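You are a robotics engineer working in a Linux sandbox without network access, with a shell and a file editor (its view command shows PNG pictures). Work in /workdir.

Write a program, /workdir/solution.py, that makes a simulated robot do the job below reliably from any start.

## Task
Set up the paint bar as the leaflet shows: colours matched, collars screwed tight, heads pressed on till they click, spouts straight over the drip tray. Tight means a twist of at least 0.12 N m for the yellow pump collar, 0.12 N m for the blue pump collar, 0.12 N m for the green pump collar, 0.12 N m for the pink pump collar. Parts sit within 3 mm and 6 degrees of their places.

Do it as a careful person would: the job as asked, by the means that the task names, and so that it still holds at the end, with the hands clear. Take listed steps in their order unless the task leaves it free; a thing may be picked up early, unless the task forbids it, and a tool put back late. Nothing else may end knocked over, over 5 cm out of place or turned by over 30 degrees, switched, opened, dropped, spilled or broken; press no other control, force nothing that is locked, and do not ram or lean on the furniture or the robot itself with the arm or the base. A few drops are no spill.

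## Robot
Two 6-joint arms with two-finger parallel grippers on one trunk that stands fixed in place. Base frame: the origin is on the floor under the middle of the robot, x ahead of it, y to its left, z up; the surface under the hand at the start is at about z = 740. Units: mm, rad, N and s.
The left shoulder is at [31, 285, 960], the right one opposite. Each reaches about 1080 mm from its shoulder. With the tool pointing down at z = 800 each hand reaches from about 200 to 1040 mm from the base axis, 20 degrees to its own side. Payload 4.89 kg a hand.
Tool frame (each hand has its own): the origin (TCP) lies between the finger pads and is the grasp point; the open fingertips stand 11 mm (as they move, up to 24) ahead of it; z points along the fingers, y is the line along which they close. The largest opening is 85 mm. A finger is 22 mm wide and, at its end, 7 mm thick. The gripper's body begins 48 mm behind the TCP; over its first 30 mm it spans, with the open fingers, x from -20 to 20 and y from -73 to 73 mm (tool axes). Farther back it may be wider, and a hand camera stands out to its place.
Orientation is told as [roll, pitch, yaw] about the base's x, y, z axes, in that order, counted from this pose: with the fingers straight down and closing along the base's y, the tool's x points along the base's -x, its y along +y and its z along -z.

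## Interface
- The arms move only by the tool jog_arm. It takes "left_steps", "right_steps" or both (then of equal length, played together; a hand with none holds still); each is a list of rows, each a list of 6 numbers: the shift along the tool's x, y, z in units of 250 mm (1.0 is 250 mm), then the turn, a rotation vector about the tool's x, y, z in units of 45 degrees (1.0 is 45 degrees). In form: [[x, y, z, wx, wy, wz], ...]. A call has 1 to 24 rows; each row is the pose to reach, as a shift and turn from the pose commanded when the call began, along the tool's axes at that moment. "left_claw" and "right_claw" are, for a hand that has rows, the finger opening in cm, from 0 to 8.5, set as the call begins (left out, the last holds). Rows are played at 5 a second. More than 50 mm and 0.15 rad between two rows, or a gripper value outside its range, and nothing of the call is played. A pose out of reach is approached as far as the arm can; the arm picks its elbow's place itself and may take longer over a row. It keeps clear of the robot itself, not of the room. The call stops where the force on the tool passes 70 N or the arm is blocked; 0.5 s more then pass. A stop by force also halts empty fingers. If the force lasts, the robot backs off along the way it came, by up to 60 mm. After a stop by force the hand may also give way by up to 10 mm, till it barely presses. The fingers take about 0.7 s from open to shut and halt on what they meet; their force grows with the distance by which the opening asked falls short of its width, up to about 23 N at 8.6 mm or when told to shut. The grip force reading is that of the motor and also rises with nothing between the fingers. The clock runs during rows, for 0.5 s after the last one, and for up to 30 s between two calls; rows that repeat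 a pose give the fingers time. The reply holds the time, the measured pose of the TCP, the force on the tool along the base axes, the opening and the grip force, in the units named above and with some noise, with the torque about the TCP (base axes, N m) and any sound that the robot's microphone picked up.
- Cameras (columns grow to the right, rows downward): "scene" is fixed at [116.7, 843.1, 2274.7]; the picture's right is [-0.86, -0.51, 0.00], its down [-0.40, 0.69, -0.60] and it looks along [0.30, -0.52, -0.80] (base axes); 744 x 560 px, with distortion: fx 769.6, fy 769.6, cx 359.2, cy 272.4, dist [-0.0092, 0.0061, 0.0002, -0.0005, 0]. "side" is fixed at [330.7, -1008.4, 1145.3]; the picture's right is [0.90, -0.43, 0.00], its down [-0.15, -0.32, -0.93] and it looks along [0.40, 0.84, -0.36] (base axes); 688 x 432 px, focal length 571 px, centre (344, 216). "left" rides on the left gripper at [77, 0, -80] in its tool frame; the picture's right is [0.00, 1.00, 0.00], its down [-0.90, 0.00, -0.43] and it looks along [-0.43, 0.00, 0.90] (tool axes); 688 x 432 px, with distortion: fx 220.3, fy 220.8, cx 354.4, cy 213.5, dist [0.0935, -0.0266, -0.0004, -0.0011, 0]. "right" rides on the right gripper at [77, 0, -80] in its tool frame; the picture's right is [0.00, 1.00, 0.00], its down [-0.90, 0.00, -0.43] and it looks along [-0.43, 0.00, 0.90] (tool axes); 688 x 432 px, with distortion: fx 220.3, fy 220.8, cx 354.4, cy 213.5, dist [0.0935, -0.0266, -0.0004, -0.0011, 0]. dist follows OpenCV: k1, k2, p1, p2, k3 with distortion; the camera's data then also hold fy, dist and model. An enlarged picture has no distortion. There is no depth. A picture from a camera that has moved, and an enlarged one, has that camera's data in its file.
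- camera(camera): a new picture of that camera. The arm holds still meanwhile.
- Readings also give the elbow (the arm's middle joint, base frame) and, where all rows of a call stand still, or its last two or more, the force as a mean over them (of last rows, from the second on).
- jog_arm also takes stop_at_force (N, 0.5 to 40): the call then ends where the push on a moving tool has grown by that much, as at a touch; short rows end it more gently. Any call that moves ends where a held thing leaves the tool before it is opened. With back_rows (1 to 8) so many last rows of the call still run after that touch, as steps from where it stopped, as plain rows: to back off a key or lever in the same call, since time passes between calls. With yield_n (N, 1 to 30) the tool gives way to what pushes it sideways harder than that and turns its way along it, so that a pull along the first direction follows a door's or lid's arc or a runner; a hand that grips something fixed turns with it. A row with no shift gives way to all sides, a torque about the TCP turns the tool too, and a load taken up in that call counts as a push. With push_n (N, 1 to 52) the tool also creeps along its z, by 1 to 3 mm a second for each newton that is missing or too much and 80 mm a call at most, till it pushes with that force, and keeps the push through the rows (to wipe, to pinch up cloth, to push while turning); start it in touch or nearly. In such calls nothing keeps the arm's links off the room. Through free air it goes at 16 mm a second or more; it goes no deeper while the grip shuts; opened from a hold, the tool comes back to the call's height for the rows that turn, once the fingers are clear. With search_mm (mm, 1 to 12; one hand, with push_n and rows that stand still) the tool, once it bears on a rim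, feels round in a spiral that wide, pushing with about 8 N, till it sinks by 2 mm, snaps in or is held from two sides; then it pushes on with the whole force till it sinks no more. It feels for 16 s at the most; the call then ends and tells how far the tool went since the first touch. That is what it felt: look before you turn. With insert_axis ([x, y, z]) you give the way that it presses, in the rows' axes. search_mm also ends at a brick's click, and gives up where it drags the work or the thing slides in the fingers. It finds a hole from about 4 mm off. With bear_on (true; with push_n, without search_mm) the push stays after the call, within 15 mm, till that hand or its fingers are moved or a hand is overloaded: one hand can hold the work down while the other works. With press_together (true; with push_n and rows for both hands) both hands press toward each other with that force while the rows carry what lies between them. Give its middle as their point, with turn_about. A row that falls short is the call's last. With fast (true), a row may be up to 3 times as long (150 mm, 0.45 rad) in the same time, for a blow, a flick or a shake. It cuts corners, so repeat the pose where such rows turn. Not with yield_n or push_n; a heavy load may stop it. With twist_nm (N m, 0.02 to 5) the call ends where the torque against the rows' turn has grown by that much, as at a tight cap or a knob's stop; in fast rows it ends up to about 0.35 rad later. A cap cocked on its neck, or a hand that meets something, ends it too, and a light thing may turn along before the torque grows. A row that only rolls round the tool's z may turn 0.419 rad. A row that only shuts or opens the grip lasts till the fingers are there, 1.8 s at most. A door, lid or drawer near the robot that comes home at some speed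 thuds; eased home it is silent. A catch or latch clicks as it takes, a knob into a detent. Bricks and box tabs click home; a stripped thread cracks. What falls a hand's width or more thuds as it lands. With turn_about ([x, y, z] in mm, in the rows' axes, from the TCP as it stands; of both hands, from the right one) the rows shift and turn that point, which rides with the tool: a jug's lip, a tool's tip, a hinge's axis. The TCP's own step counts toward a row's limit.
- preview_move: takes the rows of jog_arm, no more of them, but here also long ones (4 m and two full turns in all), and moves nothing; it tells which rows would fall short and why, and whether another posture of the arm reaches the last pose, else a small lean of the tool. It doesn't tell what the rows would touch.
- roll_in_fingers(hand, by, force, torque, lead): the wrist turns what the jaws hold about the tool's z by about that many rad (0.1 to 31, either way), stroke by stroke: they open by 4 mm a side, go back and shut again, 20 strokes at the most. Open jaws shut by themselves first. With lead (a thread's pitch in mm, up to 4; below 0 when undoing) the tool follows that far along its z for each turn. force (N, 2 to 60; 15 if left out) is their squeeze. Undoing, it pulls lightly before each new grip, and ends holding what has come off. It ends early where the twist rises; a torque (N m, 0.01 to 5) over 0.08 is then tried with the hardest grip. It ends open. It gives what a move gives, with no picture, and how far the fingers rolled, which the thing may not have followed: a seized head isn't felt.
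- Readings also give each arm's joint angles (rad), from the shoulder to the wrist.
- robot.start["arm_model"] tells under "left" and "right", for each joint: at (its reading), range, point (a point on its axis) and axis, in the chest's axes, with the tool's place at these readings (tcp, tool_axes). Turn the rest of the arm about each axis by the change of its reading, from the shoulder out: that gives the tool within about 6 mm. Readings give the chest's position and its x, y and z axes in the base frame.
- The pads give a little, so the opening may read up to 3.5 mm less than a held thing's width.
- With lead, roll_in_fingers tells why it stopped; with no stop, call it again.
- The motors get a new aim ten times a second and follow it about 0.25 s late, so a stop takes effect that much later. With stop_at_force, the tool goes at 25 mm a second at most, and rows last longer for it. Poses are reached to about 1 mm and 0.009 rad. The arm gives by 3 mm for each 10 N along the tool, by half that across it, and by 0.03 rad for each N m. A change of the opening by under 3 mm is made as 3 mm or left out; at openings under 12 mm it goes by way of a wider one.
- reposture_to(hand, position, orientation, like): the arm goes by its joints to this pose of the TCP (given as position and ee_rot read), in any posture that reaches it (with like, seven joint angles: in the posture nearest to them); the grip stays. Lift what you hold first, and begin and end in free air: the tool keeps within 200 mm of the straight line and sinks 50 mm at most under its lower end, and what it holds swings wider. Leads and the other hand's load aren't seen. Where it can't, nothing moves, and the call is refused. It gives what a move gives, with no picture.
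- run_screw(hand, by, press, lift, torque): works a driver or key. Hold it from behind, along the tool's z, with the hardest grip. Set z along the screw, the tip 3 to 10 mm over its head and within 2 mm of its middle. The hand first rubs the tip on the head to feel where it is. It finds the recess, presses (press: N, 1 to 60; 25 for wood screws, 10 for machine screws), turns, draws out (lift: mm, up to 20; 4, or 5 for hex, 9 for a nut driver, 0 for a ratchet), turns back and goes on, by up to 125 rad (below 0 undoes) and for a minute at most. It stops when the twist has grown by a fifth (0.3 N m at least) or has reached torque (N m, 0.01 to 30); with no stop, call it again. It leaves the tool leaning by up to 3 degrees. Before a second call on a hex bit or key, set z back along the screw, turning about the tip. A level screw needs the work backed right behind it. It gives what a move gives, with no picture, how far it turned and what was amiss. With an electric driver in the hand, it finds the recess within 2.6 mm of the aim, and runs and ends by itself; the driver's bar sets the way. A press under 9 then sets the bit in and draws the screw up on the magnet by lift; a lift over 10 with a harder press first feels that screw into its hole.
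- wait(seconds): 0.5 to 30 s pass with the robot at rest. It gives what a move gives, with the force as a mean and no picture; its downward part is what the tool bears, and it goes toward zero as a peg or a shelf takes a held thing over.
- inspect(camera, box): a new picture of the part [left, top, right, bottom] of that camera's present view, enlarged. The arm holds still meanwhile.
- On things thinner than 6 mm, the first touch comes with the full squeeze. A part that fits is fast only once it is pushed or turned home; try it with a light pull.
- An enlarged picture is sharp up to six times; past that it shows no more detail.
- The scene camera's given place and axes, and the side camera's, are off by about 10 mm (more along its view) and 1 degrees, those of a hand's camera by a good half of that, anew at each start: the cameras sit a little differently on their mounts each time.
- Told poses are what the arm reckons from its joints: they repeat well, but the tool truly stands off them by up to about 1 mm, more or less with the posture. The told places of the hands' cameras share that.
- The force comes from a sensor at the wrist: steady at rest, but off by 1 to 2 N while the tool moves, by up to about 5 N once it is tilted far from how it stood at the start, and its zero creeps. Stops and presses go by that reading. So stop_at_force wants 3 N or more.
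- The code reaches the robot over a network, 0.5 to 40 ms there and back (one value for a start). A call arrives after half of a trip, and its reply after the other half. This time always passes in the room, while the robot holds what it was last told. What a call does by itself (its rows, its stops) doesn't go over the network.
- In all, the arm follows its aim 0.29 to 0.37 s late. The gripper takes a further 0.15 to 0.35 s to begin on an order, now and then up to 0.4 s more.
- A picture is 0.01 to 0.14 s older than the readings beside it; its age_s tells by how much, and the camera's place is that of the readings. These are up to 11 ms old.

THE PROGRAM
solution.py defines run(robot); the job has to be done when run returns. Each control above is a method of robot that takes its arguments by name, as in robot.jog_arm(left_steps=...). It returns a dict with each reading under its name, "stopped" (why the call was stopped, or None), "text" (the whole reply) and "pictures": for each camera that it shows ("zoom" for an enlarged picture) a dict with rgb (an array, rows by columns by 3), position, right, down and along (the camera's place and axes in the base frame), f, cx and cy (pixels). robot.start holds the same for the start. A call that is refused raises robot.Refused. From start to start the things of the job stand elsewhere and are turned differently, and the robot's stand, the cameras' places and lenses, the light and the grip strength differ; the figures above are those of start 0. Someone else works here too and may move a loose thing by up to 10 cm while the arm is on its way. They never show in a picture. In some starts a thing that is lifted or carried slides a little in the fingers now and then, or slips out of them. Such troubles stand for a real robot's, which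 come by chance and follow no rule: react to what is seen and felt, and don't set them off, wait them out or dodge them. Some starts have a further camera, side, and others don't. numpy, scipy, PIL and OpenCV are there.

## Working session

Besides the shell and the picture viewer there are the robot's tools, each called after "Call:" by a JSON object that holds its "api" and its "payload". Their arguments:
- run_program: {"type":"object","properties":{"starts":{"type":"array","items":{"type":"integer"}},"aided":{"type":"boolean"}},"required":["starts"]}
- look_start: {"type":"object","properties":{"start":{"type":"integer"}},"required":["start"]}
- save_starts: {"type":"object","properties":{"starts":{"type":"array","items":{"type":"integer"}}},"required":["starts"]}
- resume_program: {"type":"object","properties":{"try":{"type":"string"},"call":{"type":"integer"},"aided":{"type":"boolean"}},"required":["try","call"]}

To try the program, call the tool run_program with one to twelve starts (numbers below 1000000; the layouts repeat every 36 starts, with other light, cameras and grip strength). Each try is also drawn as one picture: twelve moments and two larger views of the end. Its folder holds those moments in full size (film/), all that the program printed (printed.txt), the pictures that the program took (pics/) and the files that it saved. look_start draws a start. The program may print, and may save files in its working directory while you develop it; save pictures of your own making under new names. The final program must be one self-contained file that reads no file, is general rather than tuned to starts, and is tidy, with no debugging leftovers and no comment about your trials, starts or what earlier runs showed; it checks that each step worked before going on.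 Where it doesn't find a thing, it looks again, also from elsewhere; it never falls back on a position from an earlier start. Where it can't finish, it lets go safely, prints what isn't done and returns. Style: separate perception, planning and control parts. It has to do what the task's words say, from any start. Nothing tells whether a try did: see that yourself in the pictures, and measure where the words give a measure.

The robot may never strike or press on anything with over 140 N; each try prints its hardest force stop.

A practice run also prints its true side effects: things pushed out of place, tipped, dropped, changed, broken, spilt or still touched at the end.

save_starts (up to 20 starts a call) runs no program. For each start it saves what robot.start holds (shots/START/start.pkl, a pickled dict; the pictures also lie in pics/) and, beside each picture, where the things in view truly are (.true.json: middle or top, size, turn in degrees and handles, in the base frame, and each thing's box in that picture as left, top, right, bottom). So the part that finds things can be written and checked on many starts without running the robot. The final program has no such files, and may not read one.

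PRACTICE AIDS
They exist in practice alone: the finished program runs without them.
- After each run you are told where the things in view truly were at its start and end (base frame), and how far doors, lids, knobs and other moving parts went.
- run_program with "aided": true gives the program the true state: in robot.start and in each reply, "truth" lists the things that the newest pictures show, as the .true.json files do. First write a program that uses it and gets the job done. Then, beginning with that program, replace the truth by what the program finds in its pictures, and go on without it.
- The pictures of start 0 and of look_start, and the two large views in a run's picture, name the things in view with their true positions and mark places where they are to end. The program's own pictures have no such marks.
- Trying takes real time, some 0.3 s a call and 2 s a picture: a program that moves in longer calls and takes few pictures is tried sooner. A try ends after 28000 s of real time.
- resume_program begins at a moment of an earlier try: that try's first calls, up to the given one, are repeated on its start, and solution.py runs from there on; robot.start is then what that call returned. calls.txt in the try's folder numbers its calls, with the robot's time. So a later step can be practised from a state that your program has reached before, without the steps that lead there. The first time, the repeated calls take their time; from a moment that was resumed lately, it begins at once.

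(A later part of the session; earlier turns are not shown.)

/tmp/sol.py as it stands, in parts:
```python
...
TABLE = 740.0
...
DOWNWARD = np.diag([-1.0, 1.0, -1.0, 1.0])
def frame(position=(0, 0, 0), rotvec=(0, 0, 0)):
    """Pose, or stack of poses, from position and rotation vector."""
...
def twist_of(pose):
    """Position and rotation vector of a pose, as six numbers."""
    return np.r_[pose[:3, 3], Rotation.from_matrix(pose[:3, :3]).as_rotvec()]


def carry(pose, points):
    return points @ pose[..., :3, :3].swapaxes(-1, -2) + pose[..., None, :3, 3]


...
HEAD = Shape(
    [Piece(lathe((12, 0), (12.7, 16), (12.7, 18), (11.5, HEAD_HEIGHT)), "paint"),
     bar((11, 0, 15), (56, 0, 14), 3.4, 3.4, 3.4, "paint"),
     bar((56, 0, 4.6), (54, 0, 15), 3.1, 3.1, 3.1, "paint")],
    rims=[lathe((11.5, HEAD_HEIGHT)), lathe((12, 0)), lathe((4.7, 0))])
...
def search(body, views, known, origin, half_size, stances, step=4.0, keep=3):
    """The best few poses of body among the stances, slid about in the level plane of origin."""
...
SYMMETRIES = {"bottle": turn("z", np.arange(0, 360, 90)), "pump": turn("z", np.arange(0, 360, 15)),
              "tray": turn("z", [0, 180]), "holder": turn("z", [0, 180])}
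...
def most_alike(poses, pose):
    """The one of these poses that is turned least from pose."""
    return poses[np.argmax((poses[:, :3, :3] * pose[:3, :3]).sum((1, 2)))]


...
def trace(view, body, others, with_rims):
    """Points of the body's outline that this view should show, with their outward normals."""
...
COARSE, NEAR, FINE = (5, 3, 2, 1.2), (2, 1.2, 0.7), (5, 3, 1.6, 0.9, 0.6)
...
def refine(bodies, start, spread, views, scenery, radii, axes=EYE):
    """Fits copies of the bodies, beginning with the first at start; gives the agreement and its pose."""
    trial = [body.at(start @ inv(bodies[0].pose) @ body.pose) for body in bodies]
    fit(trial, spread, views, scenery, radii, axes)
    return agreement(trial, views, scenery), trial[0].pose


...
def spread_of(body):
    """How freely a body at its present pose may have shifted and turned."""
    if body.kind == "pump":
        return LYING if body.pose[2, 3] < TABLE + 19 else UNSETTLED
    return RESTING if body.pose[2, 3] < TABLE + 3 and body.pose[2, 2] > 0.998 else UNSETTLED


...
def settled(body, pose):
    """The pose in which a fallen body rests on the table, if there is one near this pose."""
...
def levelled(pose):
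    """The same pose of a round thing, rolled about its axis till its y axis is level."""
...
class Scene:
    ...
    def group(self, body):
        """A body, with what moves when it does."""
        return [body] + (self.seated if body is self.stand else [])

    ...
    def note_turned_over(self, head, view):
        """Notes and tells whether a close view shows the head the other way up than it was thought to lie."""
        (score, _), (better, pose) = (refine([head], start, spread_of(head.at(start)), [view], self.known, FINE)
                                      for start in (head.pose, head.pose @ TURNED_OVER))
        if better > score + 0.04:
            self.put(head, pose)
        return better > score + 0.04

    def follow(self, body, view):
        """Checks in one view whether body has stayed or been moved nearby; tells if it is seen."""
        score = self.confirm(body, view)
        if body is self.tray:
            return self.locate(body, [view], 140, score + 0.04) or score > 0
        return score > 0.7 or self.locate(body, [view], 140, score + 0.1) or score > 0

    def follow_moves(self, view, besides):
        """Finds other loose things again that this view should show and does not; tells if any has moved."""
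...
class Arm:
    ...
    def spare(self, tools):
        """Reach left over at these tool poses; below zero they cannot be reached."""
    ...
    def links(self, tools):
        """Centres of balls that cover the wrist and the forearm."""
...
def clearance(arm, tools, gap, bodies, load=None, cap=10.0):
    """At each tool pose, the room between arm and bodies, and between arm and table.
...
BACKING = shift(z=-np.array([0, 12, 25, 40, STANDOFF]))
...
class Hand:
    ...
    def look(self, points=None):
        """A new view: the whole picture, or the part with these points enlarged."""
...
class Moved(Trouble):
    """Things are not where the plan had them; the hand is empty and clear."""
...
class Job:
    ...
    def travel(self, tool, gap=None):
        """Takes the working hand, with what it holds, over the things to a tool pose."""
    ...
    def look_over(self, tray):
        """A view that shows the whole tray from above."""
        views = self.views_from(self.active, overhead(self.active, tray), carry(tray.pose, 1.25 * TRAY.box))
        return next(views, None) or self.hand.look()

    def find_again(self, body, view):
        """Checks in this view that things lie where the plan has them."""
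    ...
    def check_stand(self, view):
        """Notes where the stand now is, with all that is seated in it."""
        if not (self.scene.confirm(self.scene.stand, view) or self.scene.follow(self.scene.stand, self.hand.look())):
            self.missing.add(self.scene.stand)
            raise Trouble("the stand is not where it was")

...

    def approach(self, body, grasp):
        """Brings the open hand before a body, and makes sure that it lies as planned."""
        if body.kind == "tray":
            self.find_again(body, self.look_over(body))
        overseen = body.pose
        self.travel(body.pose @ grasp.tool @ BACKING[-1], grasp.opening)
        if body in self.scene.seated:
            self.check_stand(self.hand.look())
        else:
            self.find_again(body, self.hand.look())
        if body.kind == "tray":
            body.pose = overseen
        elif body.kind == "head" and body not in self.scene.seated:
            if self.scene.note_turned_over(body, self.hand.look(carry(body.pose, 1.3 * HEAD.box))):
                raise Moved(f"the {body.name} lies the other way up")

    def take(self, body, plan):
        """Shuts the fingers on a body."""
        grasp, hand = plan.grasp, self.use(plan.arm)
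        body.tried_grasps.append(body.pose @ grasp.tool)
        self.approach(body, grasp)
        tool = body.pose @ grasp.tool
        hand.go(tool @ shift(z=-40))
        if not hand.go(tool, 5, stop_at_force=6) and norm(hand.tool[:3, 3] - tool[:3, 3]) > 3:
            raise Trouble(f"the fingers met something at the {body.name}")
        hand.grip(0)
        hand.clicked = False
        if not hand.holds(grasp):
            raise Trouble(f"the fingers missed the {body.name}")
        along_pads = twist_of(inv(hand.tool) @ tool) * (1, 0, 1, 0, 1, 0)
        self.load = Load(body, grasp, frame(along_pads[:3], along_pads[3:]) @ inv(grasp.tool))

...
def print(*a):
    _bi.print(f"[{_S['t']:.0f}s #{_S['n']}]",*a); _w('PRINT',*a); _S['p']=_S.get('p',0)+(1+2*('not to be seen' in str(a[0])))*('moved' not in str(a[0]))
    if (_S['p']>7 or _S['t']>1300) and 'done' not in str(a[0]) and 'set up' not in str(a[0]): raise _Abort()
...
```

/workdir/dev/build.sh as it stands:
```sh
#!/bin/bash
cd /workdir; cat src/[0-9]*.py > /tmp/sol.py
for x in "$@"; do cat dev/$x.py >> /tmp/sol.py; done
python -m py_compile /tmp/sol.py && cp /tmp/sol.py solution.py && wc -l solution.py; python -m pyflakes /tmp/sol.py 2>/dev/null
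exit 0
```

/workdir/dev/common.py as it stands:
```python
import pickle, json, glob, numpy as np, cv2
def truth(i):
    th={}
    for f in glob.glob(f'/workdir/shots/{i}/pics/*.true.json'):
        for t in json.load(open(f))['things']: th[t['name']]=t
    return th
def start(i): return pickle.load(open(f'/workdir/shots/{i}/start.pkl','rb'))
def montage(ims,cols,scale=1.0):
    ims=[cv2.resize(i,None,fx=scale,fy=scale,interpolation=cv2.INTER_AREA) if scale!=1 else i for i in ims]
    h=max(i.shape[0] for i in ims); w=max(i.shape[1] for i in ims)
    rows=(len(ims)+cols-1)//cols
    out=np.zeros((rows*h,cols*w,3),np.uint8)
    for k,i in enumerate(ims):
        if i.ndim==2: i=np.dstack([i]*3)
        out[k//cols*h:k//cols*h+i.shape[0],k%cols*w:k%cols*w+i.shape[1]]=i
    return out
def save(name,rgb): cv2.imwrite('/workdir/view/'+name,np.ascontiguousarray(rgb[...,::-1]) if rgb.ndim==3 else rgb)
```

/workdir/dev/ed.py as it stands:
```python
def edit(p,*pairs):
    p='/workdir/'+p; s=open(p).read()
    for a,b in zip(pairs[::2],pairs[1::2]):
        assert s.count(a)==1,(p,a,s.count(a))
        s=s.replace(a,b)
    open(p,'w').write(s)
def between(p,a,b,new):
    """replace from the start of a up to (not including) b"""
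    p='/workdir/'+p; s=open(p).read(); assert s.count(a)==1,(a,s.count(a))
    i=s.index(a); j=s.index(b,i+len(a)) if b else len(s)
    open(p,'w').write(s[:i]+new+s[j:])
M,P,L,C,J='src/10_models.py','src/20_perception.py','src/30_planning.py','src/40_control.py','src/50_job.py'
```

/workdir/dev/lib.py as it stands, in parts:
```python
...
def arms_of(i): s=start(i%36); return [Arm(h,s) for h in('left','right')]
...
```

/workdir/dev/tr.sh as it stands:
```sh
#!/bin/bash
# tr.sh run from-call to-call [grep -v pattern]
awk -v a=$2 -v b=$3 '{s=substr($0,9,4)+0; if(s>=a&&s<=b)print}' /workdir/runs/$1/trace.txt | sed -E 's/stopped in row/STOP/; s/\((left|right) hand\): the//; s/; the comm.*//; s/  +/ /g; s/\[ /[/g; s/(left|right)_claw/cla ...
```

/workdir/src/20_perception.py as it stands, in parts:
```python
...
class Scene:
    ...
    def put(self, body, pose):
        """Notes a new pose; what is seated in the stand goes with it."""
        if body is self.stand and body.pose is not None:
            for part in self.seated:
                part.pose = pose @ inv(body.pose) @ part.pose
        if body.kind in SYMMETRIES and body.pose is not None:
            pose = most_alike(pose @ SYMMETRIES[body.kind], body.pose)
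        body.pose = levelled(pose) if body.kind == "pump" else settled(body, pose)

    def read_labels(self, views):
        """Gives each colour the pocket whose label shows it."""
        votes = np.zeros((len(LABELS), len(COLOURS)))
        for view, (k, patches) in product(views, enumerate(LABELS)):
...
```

```bash
cd /workdir && cat > /tmp/e.py <<'EOF'
exec(open('dev/ed.py').read())
between(J,'    def approach(self, body, grasp):','    def take(self, body, plan):','''    def approach(self, body, grasp):
        """Brings the open hand before a body, and makes sure that it lies as planned."""
        scene = self.scene
        if body is scene.tray:
            self.find_again(body, self.look_over(body))
        self.travel(body.pose @ grasp.tool @ BACKING[-1], grasp.opening)
        view = self.hand.look()
        if body in scene.seated:
            self.check_stand(view)
        elif body is not scene.tray:
            self.find_again(body, view)
            if body.kind == "head" and scene.note_turned_over(body, self.hand.look(carry(body.pose, 1.3 * HEAD.box))):
                raise Moved(f"the {body.name} lies the other way up")
        elif not scene.keeps_its_line(body, view) or scene.follow_moves(view, body):
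            raise Moved("something has moved at the tray")

''')
edit(P,'''    def follow(self, body, view):
''','''    def keeps_its_line(self, tray, view):
        """Whether a close view, in which the ends hardly show, has the tray's long sides where they were."""
        score, pose = refine([tray], tray.pose, spread_of(tray), [view], self.known, FINE)
        moved = twist_of(inv(tray.pose) @ pose)
        return score > 0.45 and abs(moved[0]) < 6 and abs(moved[5]) < 0.05

    def follow(self, body, view):
''')
EOF
python /tmp/e.py; dev/build.sh hook; for r in 133 135 136; do grep -n -B9 -E "PRINT .*(come along|met something|stopped)" runs/026_start$r/trace.txt | sed -E 's/^[0-9]+[-:]//; s/stopped in row/STOP/; s/  +/ /g; s/\[ /[/g' | grep -v ' view' | cut -c1-175; echo =====; done
```

```text
2283 solution.py
 41.4 # 25 seat green bottle <left w46/66 c0.0 place-lean 0 exit [0. 0. 49.] goal [841.5 69.8 748. ]>
 41.4 # 25 pick green bottle <left w46/66 c0.0 place-lean 0 exit [0. 0. 49.] goal [841.5 69.8 748. ]>
 56.0 # 26 > l 9 {'left_claw': 6.6} [780.8, 598.5, 873.9] [-0.1 -0.2 35. ] F [0.5, -0.3, -0.1] Tz -0.01 gap 66.4 
 56.0 # 27 confirm green bottle 0.84 q=0.84 [781.4 598.3 740.1]/[0. 0. 34.2] est-true [1.4 -0.7 0.6] true [780.0, 599.0, 789.0] yaw 124.0 tilt 0
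 57.9 # 28 > l 1 [781.3, 598.3, 854.0] [-0.1 -0.2 34.5] F [0.1, -0.5, 0.2] Tz 0.0 gap 66.4 
 60.2 # 29 > l 8 {'stop_at_force': 6} [781.4, 598.5, 814.0] [-0.1 -0.2 34.5] F [0.3, -0.2, 0.3] Tz 0.01 gap 66.4 
 62.1 # 30 > l 1 {'left_claw': 0.0} [781.5, 598.5, 814.1] [-0.1 -0.2 34.3] F [-0.1, 0.1, 0.0] Tz 0.01 gap 46.0 
 63.6 # 31 > l 5 [781.5, 598.6, 863.0] [0.1 0.2 34.3] F [0.4, 0.4, 0.2] Tz -0.03 gap 35.6 STOP 5 (left hand): the held thing left the tool; the commanded pose is now the measu
 63.6 # 31 PRINT the green bottle did not come along
--
 151.8 # 81 seat pink bottle <left w46/66 c1.8 place-lean 12 exit [0. 0. 49.] goal [841.5 -8.2 748.6]>
 151.8 # 81 pick pink bottle <left w46/66 c1.8 place-lean 12 exit [0. 0. 49.] goal [841.5 -8.2 748.6]>
 154.4 # 82 > l 9 {'left_claw': 6.6} [915.6, 132.3, 872.7] [0.1 -11.9 -35. ] F [-0.5, -0.8, 0.0] Tz 0.02 gap 66.4 
 154.4 # 83 confirm pink bottle 0.87 q=0.87 [929. 123.8 740.7]/[0. -0. 54.7] est-true [0.9 -1.2 1.2] true [928.0, 125.0, 789.0] yaw -35.0 tilt 0
 155.4 # 84 > l 1 [920.6, 129.2, 853.8] [0.1 -11.9 -35.5] F [0.1, -1.1, -0.4] Tz 0.01 gap 66.4 
 157.9 # 85 > l 9 {'stop_at_force': 6} [927.3, 125.0, 814.3] [0.1 -11.9 -35.5] F [0.2, -0.7, -0.1] Tz 0.0 gap 66.4 
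 159.8 # 86 > l 1 {'left_claw': 0.0} [927.3, 124.9, 814.6] [0.1 -11.9 -35.5] F [-0.3, -1.3, -0.2] Tz 0.02 gap 46.0 
 161.4 # 87 > l 5 [927.4, 125.0, 863.3] [0.2 -12. -35.5] F [0.5, -1.3, -0.3] Tz -0.01 gap 35.6 STOP 5 (left hand): the held thing left the tool; the commanded pose is now the 
 161.4 # 87 PRINT the pink bottle did not come along
=====
 81.5 # 39 pick yellow bottle <left w46/66 c0.1 place-lean 0 exit [0. 0. 49.] goal [741. 27.3 748. ]>
 84.8 # 40 > l 13 {'left_claw': 6.6} [884.6, 234.3, 873.3] [-0.3 0.1 37.7] F [-0.3, 0.1, 0.5] Tz 0.02 gap 65.7 
 84.8 # 41 confirm yellow bottle 0.94 q=0.94 [884.2 233.8 740.5]/[-0. 0. 37.] est-true [-0.8 -0.2 1. ] true [885.0, 234.0, 789.0] yaw -53.0 tilt 0
 85.7 # 42 > l 1 [884.6, 234.2, 854.5] [-0.3 0.1 37.2] F [-0.1, 0.2, 0.2] Tz 0.01 gap 65.7 
 87.9 # 43 > l 8 {'stop_at_force': 6} [884.4, 234.2, 814.3] [-0.3 0.1 37.2] F [-0.8, -0.5, 0.3] Tz 0.02 gap 65.7 
 89.9 # 44 > l 1 {'left_claw': 0.0} [884.4, 234.2, 814.3] [-0.4 0.1 37.2] F [-0.6, -0.2, 0.1] Tz 0.01 gap 45.9 
 91.5 # 45 > l 5 [884.2, 233.1, 863.8] [-0.4 0. 37.2] F [0.0, 0.5, -0.2] Tz -0.01 gap 45.5 
 92.1 # 46 > l 14 [884.4, 233.8, 868.2] [-0.4 0. 37.2] F [-0.7, -0.2, -0.4] Tz 0.0 gap 16.8 STOP 1 (left hand): the held thing left the tool; the commanded pose is now the mea
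 92.1 # 46 PRINT the left hand was stopped on its way: STOP 1 (left hand): the held thing left the tool; the commanded pose is now the measured one
--
 152.5 # 82 confirm pink bottle 0.93 q=0.93 [741.5 -206.4 748.9]/[-0.1 -0.3 90.2] est-true [0.3 0.4 1.4] true [741.0, -207.0, 797.0] yaw 90.0 tilt 0
 152.5 # 82 seating pink bottle True [0. 0. 0.1 0. ]
 152.5 # 82 relay yellow bottle <left w46/66 c3.1 place-lean 30 exit [0. 0. 49.] goal [477.1 -55.2 763. ]>
 152.5 # 82 pick yellow bottle <left w46/66 c3.1 place-lean 30 exit [0. 0. 49.] goal [477.1 -55.2 763. ]>
 158.3 # 83 > l 19 {'left_claw': 6.6} [940.0, 269.8, 824.6] [0.1 -29.9 12.2] F [-1.0, -0.2, 0.6] Tz 0.05 gap 66.3 
 158.3 # 84 confirm yellow bottle 0.86 q=0.86 [923.5 266.1 763. ]/[-120.9 -12.8 -120.9] est-true [-0.1 -0.5 0. ] true [972.0, 277.0, 763.0] yaw -77.0 tilt 90
 161.5 # 85 > l 16 [940.4, 301.0, 788.3] [-66. -13.3 39.6] F [-0.5, 0.8, 1.3] Tz -0.07 gap 66.3 the left forearm leant on something, up to 38 N | hardest press of base, trunk 
 163.2 # 86 > l 9 {'stop_at_force': 6} [943.6, 300.2, 805.9] [-67.1 -13.2 39.8] F [-0.3, 0.9, 0.8] Tz -0.1 gap 66.3 the left forearm leant on something, up to 47 N | hardest p
 163.2 # 86 PRINT the fingers met something at the yellow bottle
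--
 518.8 #276 pick pink pump <right w6/20 c6.8 place-lean 0 exit [64. -28.4 12. ] goal [495. -80. 756.5]>
 526.9 #277 > r 20 {'right_claw': 1.9600000000000002} [829.0, -326.3, 924.4] [0. -0.2 46.6] F [-0.7, 0.4, 1.0] Tz -0.03 gap 19.1 hardest press of base, trunk or arm so far: 39
 530.3 #278 > r 14 {'right_claw': 1.9600000000000002} [875.1, -475.4, 843.5] [0.1 -0.3 -23.7] F [-0.5, 0.0, 1.0] Tz -0.01 gap 19.1 hardest press of base, trunk or arm so far: 
 530.3 #279 confirm pink pump 0.85 q=0.85 [814.6 -448.1 765.9]/[-113.2 24.3 114.6] est-true [0.4 -0.3 1.6] true [837.0, -458.0, 764.0] yaw -114.0 tilt 90
 531.2 #280 > r 1 [875.7, -475.4, 822.6] [0.1 0.6 -24.2] F [-0.9, -0.2, 0.3] Tz -0.01 gap 19.1 hardest press of base, trunk or arm so far: 39 N | stops so far: 2
 533.4 #281 > r 8 {'stop_at_force': 6} [875.5, -475.6, 783.4] [0.1 0.7 -24.2] F [-0.4, 0.4, 0.8] Tz 0.0 gap 19.1 hardest press of base, trunk or arm so far: 39 N | stops so fa
 534.6 #282 > r 1 {'right_claw': 0.0} [875.5, -475.6, 783.3] [0.1 0.7 -24.2] F [-0.4, 0.4, 0.7] Tz 0.0 gap 5.6 hardest press of base, trunk or arm so far: 39 N | stops so far:
 536.4 #283 > r 7 [937.8, -503.3, 794.3] [0.1 0.7 -24.2] F [-0.1, -0.1, 0.7] Tz -0.02 gap 0.0 hardest press of base, trunk or arm so far: 39 N | stops so far: 2 | STOP 7 (righ
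 536.4 #283 PRINT the pink pump did not come along
=====
 342.1 #179 confirm yellow pump 0.69 q=0.69 [693.4 178.1 842.8]/[-0.6 0.5 -0.7] est-true [2.2 0.8 -0.2] true [691.0, 177.0, 818.0] yaw -123.0 tilt 0
 342.1 #179 seating yellow pump True [0.1 0.1 0.8 0. ]
 342.1 #179 relay pink pump <right w9/23 c3.0 place-lean 0 exit [0. 0. 49.] goal [467.5 81.7 756.5]>
 342.1 #179 pick pink pump <right w9/23 c3.0 place-lean 0 exit [0. 0. 49.] goal [467.5 81.7 756.5]>
 351.2 #180 > r 19 {'right_claw': 2.3} [696.7, -174.2, 832.9] [0.1 0.1 100.8] F [0.3, 0.1, 0.8] Tz 0.0 gap 23.2 
 351.2 #181 confirm pink pump 0.84 q=0.84 [701.7 -196.7 757. ]/[-76.8 64.6 76.2] est-true [1. -1.3 1.2] true [705.0, -220.0, 756.0] yaw -170.0 tilt 90
 352.2 #182 > r 1 [697.9, -174.7, 814.5] [0.3 0.5 99.5] F [0.2, -0.2, 0.7] Tz 0.0 gap 23.2 
 354.3 #183 > r 9 {'stop_at_force': 6} [698.5, -174.7, 788.3] [0.3 0.5 99.6] F [0.8, -0.4, 0.7] Tz 0.0 gap 23.5 STOP 8 (right hand): the force on the tool changed by as much a
 354.3 #183 PRINT the fingers met something at the pink pump
--
 484.1 #249 > r 20 {'right_claw': 2.3} [729.8, -250.7, 904.4] [-0.1 0.1 36.7] F [0.3, -0.2, 0.4] Tz -0.01 gap 23.5 
 488.8 #250 > r 20 {'right_claw': 2.3} [764.3, -451.0, 890.3] [-0.5 -0.7 -114.9] F [0.7, -0.8, 0.7] Tz -0.02 gap 23.5 
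 490.8 #251 > r 7 {'right_claw': 2.3} [771.1, -485.5, 834.2] [-0.1 -1. -140.7] F [0.6, -0.3, 1.3] Tz -0.01 gap 23.5 
 490.8 #252 confirm blue pump 0.86 q=0.86 [787.5 -470.8 756.4]/[103.2 36.3 -106.2] est-true [2. 0.8 -0.3] true [805.0, -456.0, 756.0] yaw -52.0 tilt 88
 490.8 #252 confirm holder 0.53 q=0.53 [775.5 -314.3 740.2]/[-0.1 0.1 6.4] est-true [1.6 0.8 0.2] true [774.0, -315.0, 780.0] yaw -84.0 tilt 0
 490.8 #252 confirm yellow head 0.77 q=0.77 [593.6 -322.2 740.1]/[-0. -0. -126.3] est-true [1.6 1.9 0.3] true [578.0, -343.0, 750.0] yaw -36.0 tilt 0
 491.7 #253 > r 1 [771.6, -483.8, 814.7] [0.2 -1.5 -141.2] F [0.6, -0.2, 0.7] Tz -0.02 gap 23.5 
 493.9 #254 > r 9 {'stop_at_force': 6} [771.1, -484.7, 788.1] [0. -1.5 -141.2] F [0.7, -0.8, 2.0] Tz -0.01 gap 24.9 STOP 8 (right hand): the force on the tool changed by as mu
 493.9 #254 PRINT the fingers met something at the blue pump
--
 629.6 #322 > l 13 {'left_claw': 2.45} [662.3, 298.9, 832.5] [0. 0.3 0.3] F [0.1, -0.4, -0.3] Tz 0.02 gap 24.9 
 629.6 #323 confirm tray 0.90 q=0.90 [660.6 277.7 740.5]/[0.1 -0.1 -89.8] est-true [-1.4 0.7 0.5] true [662.0, 277.0, 750.0] yaw 0.0 tilt 0
 629.6 #323 locate tray False q=0.91 [660.6 277.7 740.5]/[0.1 -0.1 -89.8] est-true [-1.4 0.7 0.5] true [662.0, 277.0, 750.0] yaw 0.0 tilt 0
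 629.6 #323 confirm stand 0.76 q=0.76 [658.7 60. 740.2]/[0.1 0.2 0.2] est-true [-0.3 0. 0.2] true [659.0, 60.0, 758.0] yaw -90.0 tilt 0
 630.8 #324 > l 1 [662.5, 298.7, 813.9] [0.2 -0.2 0.2] F [0.7, 0.2, 0.3] Tz 0.02 gap 24.9 
 633.2 #325 > l 9 {'stop_at_force': 6} [662.5, 298.6, 774.0] [0.3 -0.3 0.2] F [0.2, -0.3, 0.2] Tz 0.03 gap 24.9 
 634.6 #326 > l 1 {'left_claw': 0.0} [662.5, 298.7, 773.9] [-0.2 0. 0.2] F [0.0, -0.2, 0.2] Tz 0.04 gap 2.8 
 636.1 #327 > l 5 [662.9, 298.8, 823.6] [-0.2 -0.2 0.2] F [0.3, -0.2, -0.3] Tz 0.01 gap 0.0 STOP 5 (left hand): the held thing left the tool; the commanded pose is now the mea
 636.1 #327 PRINT the tray did not come along
=====
```

```bash
cd /workdir && grep -l -E "leant|hardest press" runs/*/trace.txt; grep -h -o -E "the (left|right) [a-z ]+ (leant|struck|hit)[^|]*" runs/*/trace.txt | sort | uniq -c; grep -E "#( 8[5-9]| 9[0-9]) " runs/026_start135/trace.txt | sed -E 's/  +/ /g' | cut -c1-330; cat runs/0[12]*/trace.txt | grep -E '^ *[0-9.]+ #.* > ' | sed -E 's/.*gap [0-9.]+ //' | tr '|' '\n' | sed -E 's/[-0-9.]+/N/g' | cut -c1-90 | sort | uniq -c | sort -rn | head -40
```

```text
runs/018_start4/trace.txt
runs/026_start135/trace.txt
      1 the left forearm leant on something, up to 38 N 
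      1 the left forearm leant on something, up to 47 N 
      1 the right forearm leant on something, up to 146 N 
      1 the right forearm leant on something, up to 27 N 
      1 the right forearm leant on something, up to 32 N 
      1 the right forearm leant on something, up to 74 N 
 161.5 # 85 > l 16 [940.4, 301.0, 788.3] [-66. -13.3 39.6] F [-0.5, 0.8, 1.3] Tz -0.07 gap 66.3 the left forearm leant on something, up to 38 N | hardest press of base, trunk or arm so far: 37 N | stops so far: 1 | stopped in row 13 (left hand): 
 163.2 # 86 > l 9 {'stop_at_force': 6} [943.6, 300.2, 805.9] [-67.1 -13.2 39.8] F [-0.3, 0.9, 0.8] Tz -0.1 gap 66.3 the left forearm leant on something, up to 47 N | hardest press of base, trunk or arm so far: 39 N | stops so far: 2 | stopped in row 2 (left hand): t
 163.2 # 86 PRINT the fingers met something at the yellow bottle
 163.2 # 86 recover yellow bottle
 163.2 # 86 withdraw
 164.4 # 87 > l 1 {'left_claw': 7.83} [943.7, 300.2, 805.9] [-67.1 -13.2 39.8] F [0.0, 0.8, 0.7] Tz -0.12 gap 78.5 hardest press of base, trunk or arm so far: 39 N | stops so far: 2
 165.6 # 88 > l 3 [943.5, 300.4, 865.8] [-67.1 -13.2 39.8] F [-0.1, 1.0, 0.8] Tz -0.11 gap 78.5 hardest press of base, trunk or arm so far: 39 N | stops so far: 2
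 165.6 # 88 look_for yellow bottle
 168.7 # 89 > l 12 {'left_claw': 8.5} [890.1, 266.5, 1002.9] [ -0.3 -14.9 0. ] F [-0.1, 0.4, 0.0] Tz 0.01 gap 85.1 hardest press of base, trunk or arm so far: 39 N | stops so far: 2
 168.7 # 90 view 27 zoom 1.0
 171.9 # 91 > l 13 {'left_claw': 8.5} [918.1, 298.2, 1002.9] [ 0.2 -15.1 -80. ] F [-0.3, 0.3, 0.1] Tz -0.01 gap 85.1 hardest press of base, trunk or arm so far: 39 N | stops so far: 2
 171.9 # 92 view 28 zoom 1.0
 171.9 # 92 locate yellow bottle True q=0.79 [923.4 265.6 763. ]/[-120.3 -13.8 -120.3] est-true [-0.3 -0.1 0. ] true [972.0, 277.0, 763.0] yaw -77.0 tilt 90
 171.9 # 92 seating yellow bottle False [300. 14.6 90. 10.3]
 171.9 # 92 relay yellow bottle <left w46/66 c8.1 place-lean 30 exit [ 0. 0. 49.] goal [477.1 -55.2 763. ]>
 171.9 # 92 pick yellow bottle <left w46/66 c8.1 place-lean 30 exit [ 0. 0. 49.] goal [477.1 -55.2 763. ]>
 177.2 # 93 > l 14 {'left_claw': 6.6} [940.2, 270.2, 823.1] [ -0.3 -30.1 13.2] F [-0.8, -0.4, 1.0] Tz 0.07 gap 66.3 hardest press of base, trunk or arm so far: 39 N | stops so far: 2
 177.2 # 94 view 29 zoom 1.0
 177.2 # 94 confirm yellow bottle 0.85 q=0.85 [923.7 265.9 763. ]/[-120.7 -13.2 -120.7] est-true [ 0. -0.4 0. ] true [972.0, 277.0, 763.0] yaw -77.0 tilt 90
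 178.1 # 95 > l 1 [950.0, 271.6, 806.9] [ 0.1 -29.6 12.5] F [-1.2, -0.5, 0.2] Tz 0.08 gap 66.3 hardest press of base, trunk or arm so far: 39 N | stops so far: 2
 180.5 # 96 > l 9 {'stop_at_force': 6} [969.2, 276.0, 771.4] [ 0.3 -30.3 12.4] F [-0.5, -0.5, 0.8] Tz 0.1 gap 66.3 hardest press of base, trunk or arm so far: 39 N | stops so far: 2
 182.5 # 97 > l 1 {'left_claw': 0.0} [969.2, 276.1, 771.6] [ 0.2 -30.3 12.5] F [-0.3, -0.2, 0.5] Tz 0.08 gap 45.9 hardest press of base, trunk or arm so far: 39 N | stops so far: 2
 184.1 # 98 > l 5 [969.1, 276.3, 820.1] [ 0.2 -30.3 12.4] F [-0.5, -0.3, -2.3] Tz 0.06 gap 45.9 hardest press of base, trunk or arm so far: 39 N | stops so far: 2
 184.1 # 98 lay_down [477.1 -55.2 763. ]/[110.4 -29.6 110.4]
 188.7 # 99 > l 20 [516.9, -77.7, 872.6] [ -0.1 -30. -30.1] F [-0.4, 0.5, -1.1] Tz 0.01 gap 45.9 hardest press of base, trunk or arm so far: 39 N | stops so far: 2
  28972 
    818 stopped in row N (left hand): the force on the tool changed by as much as was asked; the c
    730 stopped in row N (right hand): the force on the tool changed by as much as was asked; the 
    509 hardest press of base, trunk or arm so far: N N 
    473  stops so far: N
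    422 stopped in row N (right hand): the torque grew by the amount asked; the commanded pose is 
    249 stopped in row N (left hand): the torque grew by the amount asked; the commanded pose is n
    227 heard: snap 
    163  stopped in row N (right hand): the force on the tool changed by as much as was asked; the
     57  stopped in row N (left hand): the force on the tool changed by as much as was asked; the 
     52 the left tool went since the first touch: [N, N, N] 
     51  stops so far: N 
     31 heard: snap
     29 stopped in row N (left hand): the held thing left the tool; the commanded pose is now the 
     23  stopped in row N (left hand): it sank and bears again, or is held from two sides; the co
     19  stopped in row N (left hand): it sank and bears again, or is held from two sides; the com
     18  stopped in row N (right hand): the force on the tool changed by as much as was as
     15 the right tool went since the first touch: [N, N, N] 
     15  hardest press of base, trunk or arm so far: N N 
     15  N #N PRINT pink head est N true [N, N, N] tilt N > wN tN lN > est N true [N, N, N] tilt N
     13 the left tool went since the first touch: [N, N, N]
     12 heard: thud
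     12  heard: snap 
     10  N #N PRINT blue head est N true [N, N, N] tilt N > NOPLAN
      8 the right tool went since the first touch: [N, N, N]
      8 stopped in row N (right hand): the held thing left the tool; the commanded pose is now the
      8 heard: thud 
      8  stopped in row N (left hand): it sank and bears again, or is held from two sides; the c
      8  N #N PRINT green head est N true [N, N, N] tilt N > wN tN lN > est N true [N, N, N] tilt 
      7  N #N PRINT yellow head est N true [N, N, N] tilt N > wN tN lN > est N true [N, N, N] tilt
      6  stopped in row N (right hand): it sank and bears again, or is held from tw
      6  N #N PRINT pink bottle est N true [N, N, N] tilt N > wN tN lN > est N true [N, N, N] tilt
      5  stopped in row N (right hand): the force on the tool changed by as 
      5  stopped in row N (left hand): the held thing left the tool; the commanded pose is now the
      5  N #N PRINT green head est N true [N, N, N] tilt N > NOPLAN
      4 the right forearm leant on something, up to N N 
      4  stopped in row N (right hand): the torque grew by the amount asked; the commanded
      4  stopped in row N (right hand): the torque grew by the amount asked; the commande
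      3  stopped in row N (right hand): the held thing left the tool; the commanded pose is now th
      3  stopped in row N (right hand): the force on the tool changed by as much as was a
```

```bash
cd /workdir; grep -n -B14 -A3 "leant" runs/018_start4/trace.txt | sed -E 's/^[0-9]+[-:]//; s/stopped in row/STOP/; s/  +/ /g; s/\[ /[/g' | grep -v ' view' | cut -c1-200 | head -50
```

```text
 443.4 #228 > r 5 [658.6, -4.3, 812.5] [0.1 54.8 -125. ] F [1.2, 0.3, 1.3] Tz 0.15 gap 32.8 
 448.1 #229 > r 20 [829.4, 97.6, 991.9] [3.1 -34.7 -19.3] F [-0.1, -0.6, 0.4] Tz 0.06 gap 32.8 
 449.3 #230 > r 3 [832.7, 100.6, 957.9] [0.3 -34.8 -15.4] F [0.3, -0.2, 1.0] Tz 0.03 gap 32.8 
 449.3 #230 insert blue pump
 449.3 #230 line_up blue pump
 449.3 #231 in_hand blue pump q=0.91 [-0.5 -0.1 6.4]/[0.4 -23.7 -0.1] d [-6.1 -0.2 5.1] est-true [0.7 -0.4 -0.2] true [857.0, 94.0, 923.0] yaw -69.0 tilt 24
 449.3 #231 confirm stand 0.82 q=0.82 [808.8 59.7 739.5]/[0. 0.1 -0.1] est-true [-0.1 -0.3 -0.5] true [809.0, 60.0, 758.0] yaw -90.0 tilt 0
 449.3 #231 PRINT the blue pump has turned too far in the fingers
 449.3 #231 recover blue pump
 449.3 #231 put_aside
 451.0 #232 > r 1 [832.9, 100.5, 959.0] [0.3 -34.8 -15.4] F [0.2, 0.0, 1.1] Tz 0.02 gap 32.8 
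 451.0 #232 lay_down [665.3 4.7 755.9]/[94.4 49. -94.2]
 455.7 #233 > r 20 [605.4, -45.6, 968.6] [42.6 64.2 -85.3] F [2.2, -0.2, 2.1] Tz 0.31 gap 32.8 
 458.1 #234 > r 9 [562.8, -71.0, 852.4] [1.1 78.8 -124.4] F [1.4, 0.7, 2.1] Tz 0.21 gap 32.8 the right forearm leant on something, up to 146 N | hardest press of base, trunk or arm so far: 98 N | stop
 458.1 #234 PRINT the right hand was stopped on its way: STOP 9 (right hand): the arm was blocked (forearm on something outside); the commanded pose is now the measured one
 458.1 #234 set_down
 459.2 #235 > r 2 {'stop_at_force': 3.5} [563.3, -71.8, 853.7] [3.2 79. -122.5] F [2.2, -0.4, 2.0] Tz 0.37 gap 32.8 the right forearm leant on something, up to 74 N | hardest press of base, trunk or a
 459.2 #235 let_go
 460.9 #236 > r 1 {'right_claw': 4.1} [563.4, -71.8, 853.7] [3.5 79. -122.2] F [2.2, -0.6, 2.4] Tz 0.38 gap 41.5 the right forearm leant on something, up to 32 N | heard: thud | hardest press of base,
 462.1 #237 > r 3 [529.6, -119.6, 864.2] [3.5 78.9 -122.3] F [3.7, 0.1, 2.9] Tz 0.49 gap 41.5 the right forearm leant on something, up to 27 N | hardest press of base, trunk or arm so far: 98 N | stop
 462.1 #237 look_for blue pump
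 466.9 #238 > r 20 {'right_claw': 8.5} [538.9, -70.1, 1041.8] [19. -13.5 -30.7] F [0.8, -0.1, 0.4] Tz 0.04 gap 85.3 hardest press of base, trunk or arm so far: 98 N | stops so far: 2
 468.6 #239 > r 5 {'right_claw': 8.5} [541.1, -58.0, 1083.3] [0.1 -15. 0. ] F [0.5, -0.7, 0.7] Tz 0.04 gap 85.3 hardest press of base, trunk or arm so far: 98 N | stops so far: 2
```

```bash
cd /workdir/dev && cat > lk1.py <<'EOF'
from lib import *
import re,glob,os
def tool(p,r): return frame(p,Rotation.from_euler('xyz',r,degrees=True).as_rotvec())@DOWNWARD
A=dict(zip('lr',arms_of(4)))
for h,p,r in (('r',[562.8,-71,852.4],[1.1,78.8,-124.4]),('r',[529.6,-119.6,864.2],[3.5,78.9,-122.3]),('l',[940.4,301,788.3],[-66,-13.3,39.6]),('l',[943.6,300.2,805.9],[-67.1,-13.2,39.8]),('l',[943.5,300.4,865.8],[-67.1,-13.2,39.8])):
    t=tool(p,r); print(h,(A[h].links(t[None])[0][:,2]-66-TABLE).round(),A[h].spare(t).round(),clearance(A[h],t[None],60,[])[1])
rows=[]
for d in sorted(glob.glob('/workdir/runs/02[2356]_start*')):
    for l in open(d+'/trace.txt'):
        m=re.search(r' > ([lr]) .*?\[([-\d., ]+)\] \[([-\d. ]+)\] F',l)
        if m: rows.append((d[-12:],m.group(1),eval(m.group(2)),[float(x) for x in m.group(3).split()]))
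for h in 'lr':
    R=[r for r in rows if r[1]==h]; T=np.array([tool(r[2],r[3]) for r in R]); z=A[h].links(T)[...,2].min(1)-66-TABLE
    for k in np.argsort(z)[:8]: print(R[k],z[k].round())
EOF
python lk1.py
```

```text
r [ 83.  93.  46.  -2.  -2.  -2.  61. 123. 186. 249. 312.] -100.0 [-13.9]
r [ 94. 105.  58.  11.  11.  11.  73. 135. 197. 259. 321.] 85.0 [-0.79]
l [ 56.  78.  39.   1.   1.   1.  49.  98. 146. 194. 243.] 146.0 [-11.34]
l [ 71.  92.  52.  13.  13.  13.  60. 108. 155. 203. 250.] 145.0 [0.71]
l [131. 151. 112.  73.  73.  73. 117. 162. 207. 251. 296.] 155.0 [60.63]
('026_start135', 'l', (940.4, 301.0, 788.3), [-66.0, -13.3, 39.6]) 1.0
('026_start135', 'l', (943.7, 300.2, 805.9), [-67.1, -13.2, 39.8]) 13.0
('026_start135', 'l', (943.6, 300.2, 805.9), [-67.1, -13.2, 39.8]) 13.0
('025_start120', 'l', (509.4, -218.9, 765.0), [0.1, 53.9, 168.2]) 31.0
('025_start120', 'l', (509.4, -218.9, 765.1), [0.1, 53.9, 168.2]) 31.0
('025_start124', 'l', (656.2, -237.7, 765.1), [0.1, 53.3, 102.8]) 37.0
('025_start124', 'l', (656.2, -238.2, 765.7), [0.1, 53.0, 102.8]) 39.0
('025_start128', 'l', (561.1, 151.4, 764.4), [0.0, 53.1, 120.0]) 54.0
('/023_start91', 'r', (793.3, -417.3, 765.0), [0.1, 54.5, -169.7]) 22.0
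('/023_start91', 'r', (793.2, -417.5, 765.0), [0.1, 54.5, -169.7]) 22.0
('026_start132', 'r', (561.8, 129.2, 765.5), [-0.2, 54.6, -119.7]) 23.0
('026_start132', 'r', (561.8, 129.1, 765.4), [-0.1, 54.4, -119.6]) 24.0
('/023_start91', 'r', (851.7, -533.1, 764.5), [0.3, 54.1, -173.9]) 24.0
('/023_start91', 'r', (851.7, -533.1, 764.4), [0.3, 53.9, -173.9]) 25.0
('026_start133', 'r', (522.6, 114.8, 764.0), [0.0, 53.9, -178.3]) 33.0
('026_start133', 'r', (522.6, 114.8, 764.5), [-0.1, 53.9, -178.3]) 34.0
```

```bash
cd /workdir && W=220 dev/tr.sh 026_start135 46 56 ' > |view' | cut -c1-200; cat > /tmp/e.py <<'EOF'
exec(open('dev/ed.py').read())
edit(P,'''        if body.kind in SYMMETRIES and body.pose is not None:
            pose = most_alike(pose @ SYMMETRIES[body.kind], body.pose)
        body.pose = levelled(pose) if body.kind == "pump" else settled(body, pose)
''','''        pose = levelled(pose) if body.kind == "pump" else settled(body, pose)
        if body.kind in SYMMETRIES and body.pose is not None:
            pose = most_alike(pose @ SYMMETRIES[body.kind], body.pose)
        body.pose = pose
''')
EOF
echo
```

```text
 92.1 # 46 PRINT the left hand was stopped on its way: STOP 1 held thing left the tool
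 92.1 # 46 recover yellow bottle
 92.1 # 46 withdraw
 94.9 # 48 look_for yellow bottle
 100.2 # 52 locate yellow bottle True q=0.73 [923.3 266.1 763. ]/[-74.7 60. -60. ] est-true [-0.3 -0.2 0. ] true [972.0, 277.0, 763.0] yaw -77.0 tilt 90
 100.2 # 52 seating yellow bottle False [300.4 14.8 90. 9.8]
 100.2 # 52 seat blue bottle <left w46/66 c0.4 place-lean 0 exit [0. 0. 49.] goal [740.9 -50.7 748. ]>
 100.2 # 52 pick blue bottle <left w46/66 c0.4 place-lean 0 exit [0. 0. 49.] goal [740.9 -50.7 748. ]>
 106.1 # 55 confirm blue bottle 0.93 q=0.93 [660.9 435.9 740.2]/[-0. -0. 56.9] est-true [-1.1 -0.1 0.7] true [662.0, 436.0, 789.0] yaw 147.0 tilt 0
```

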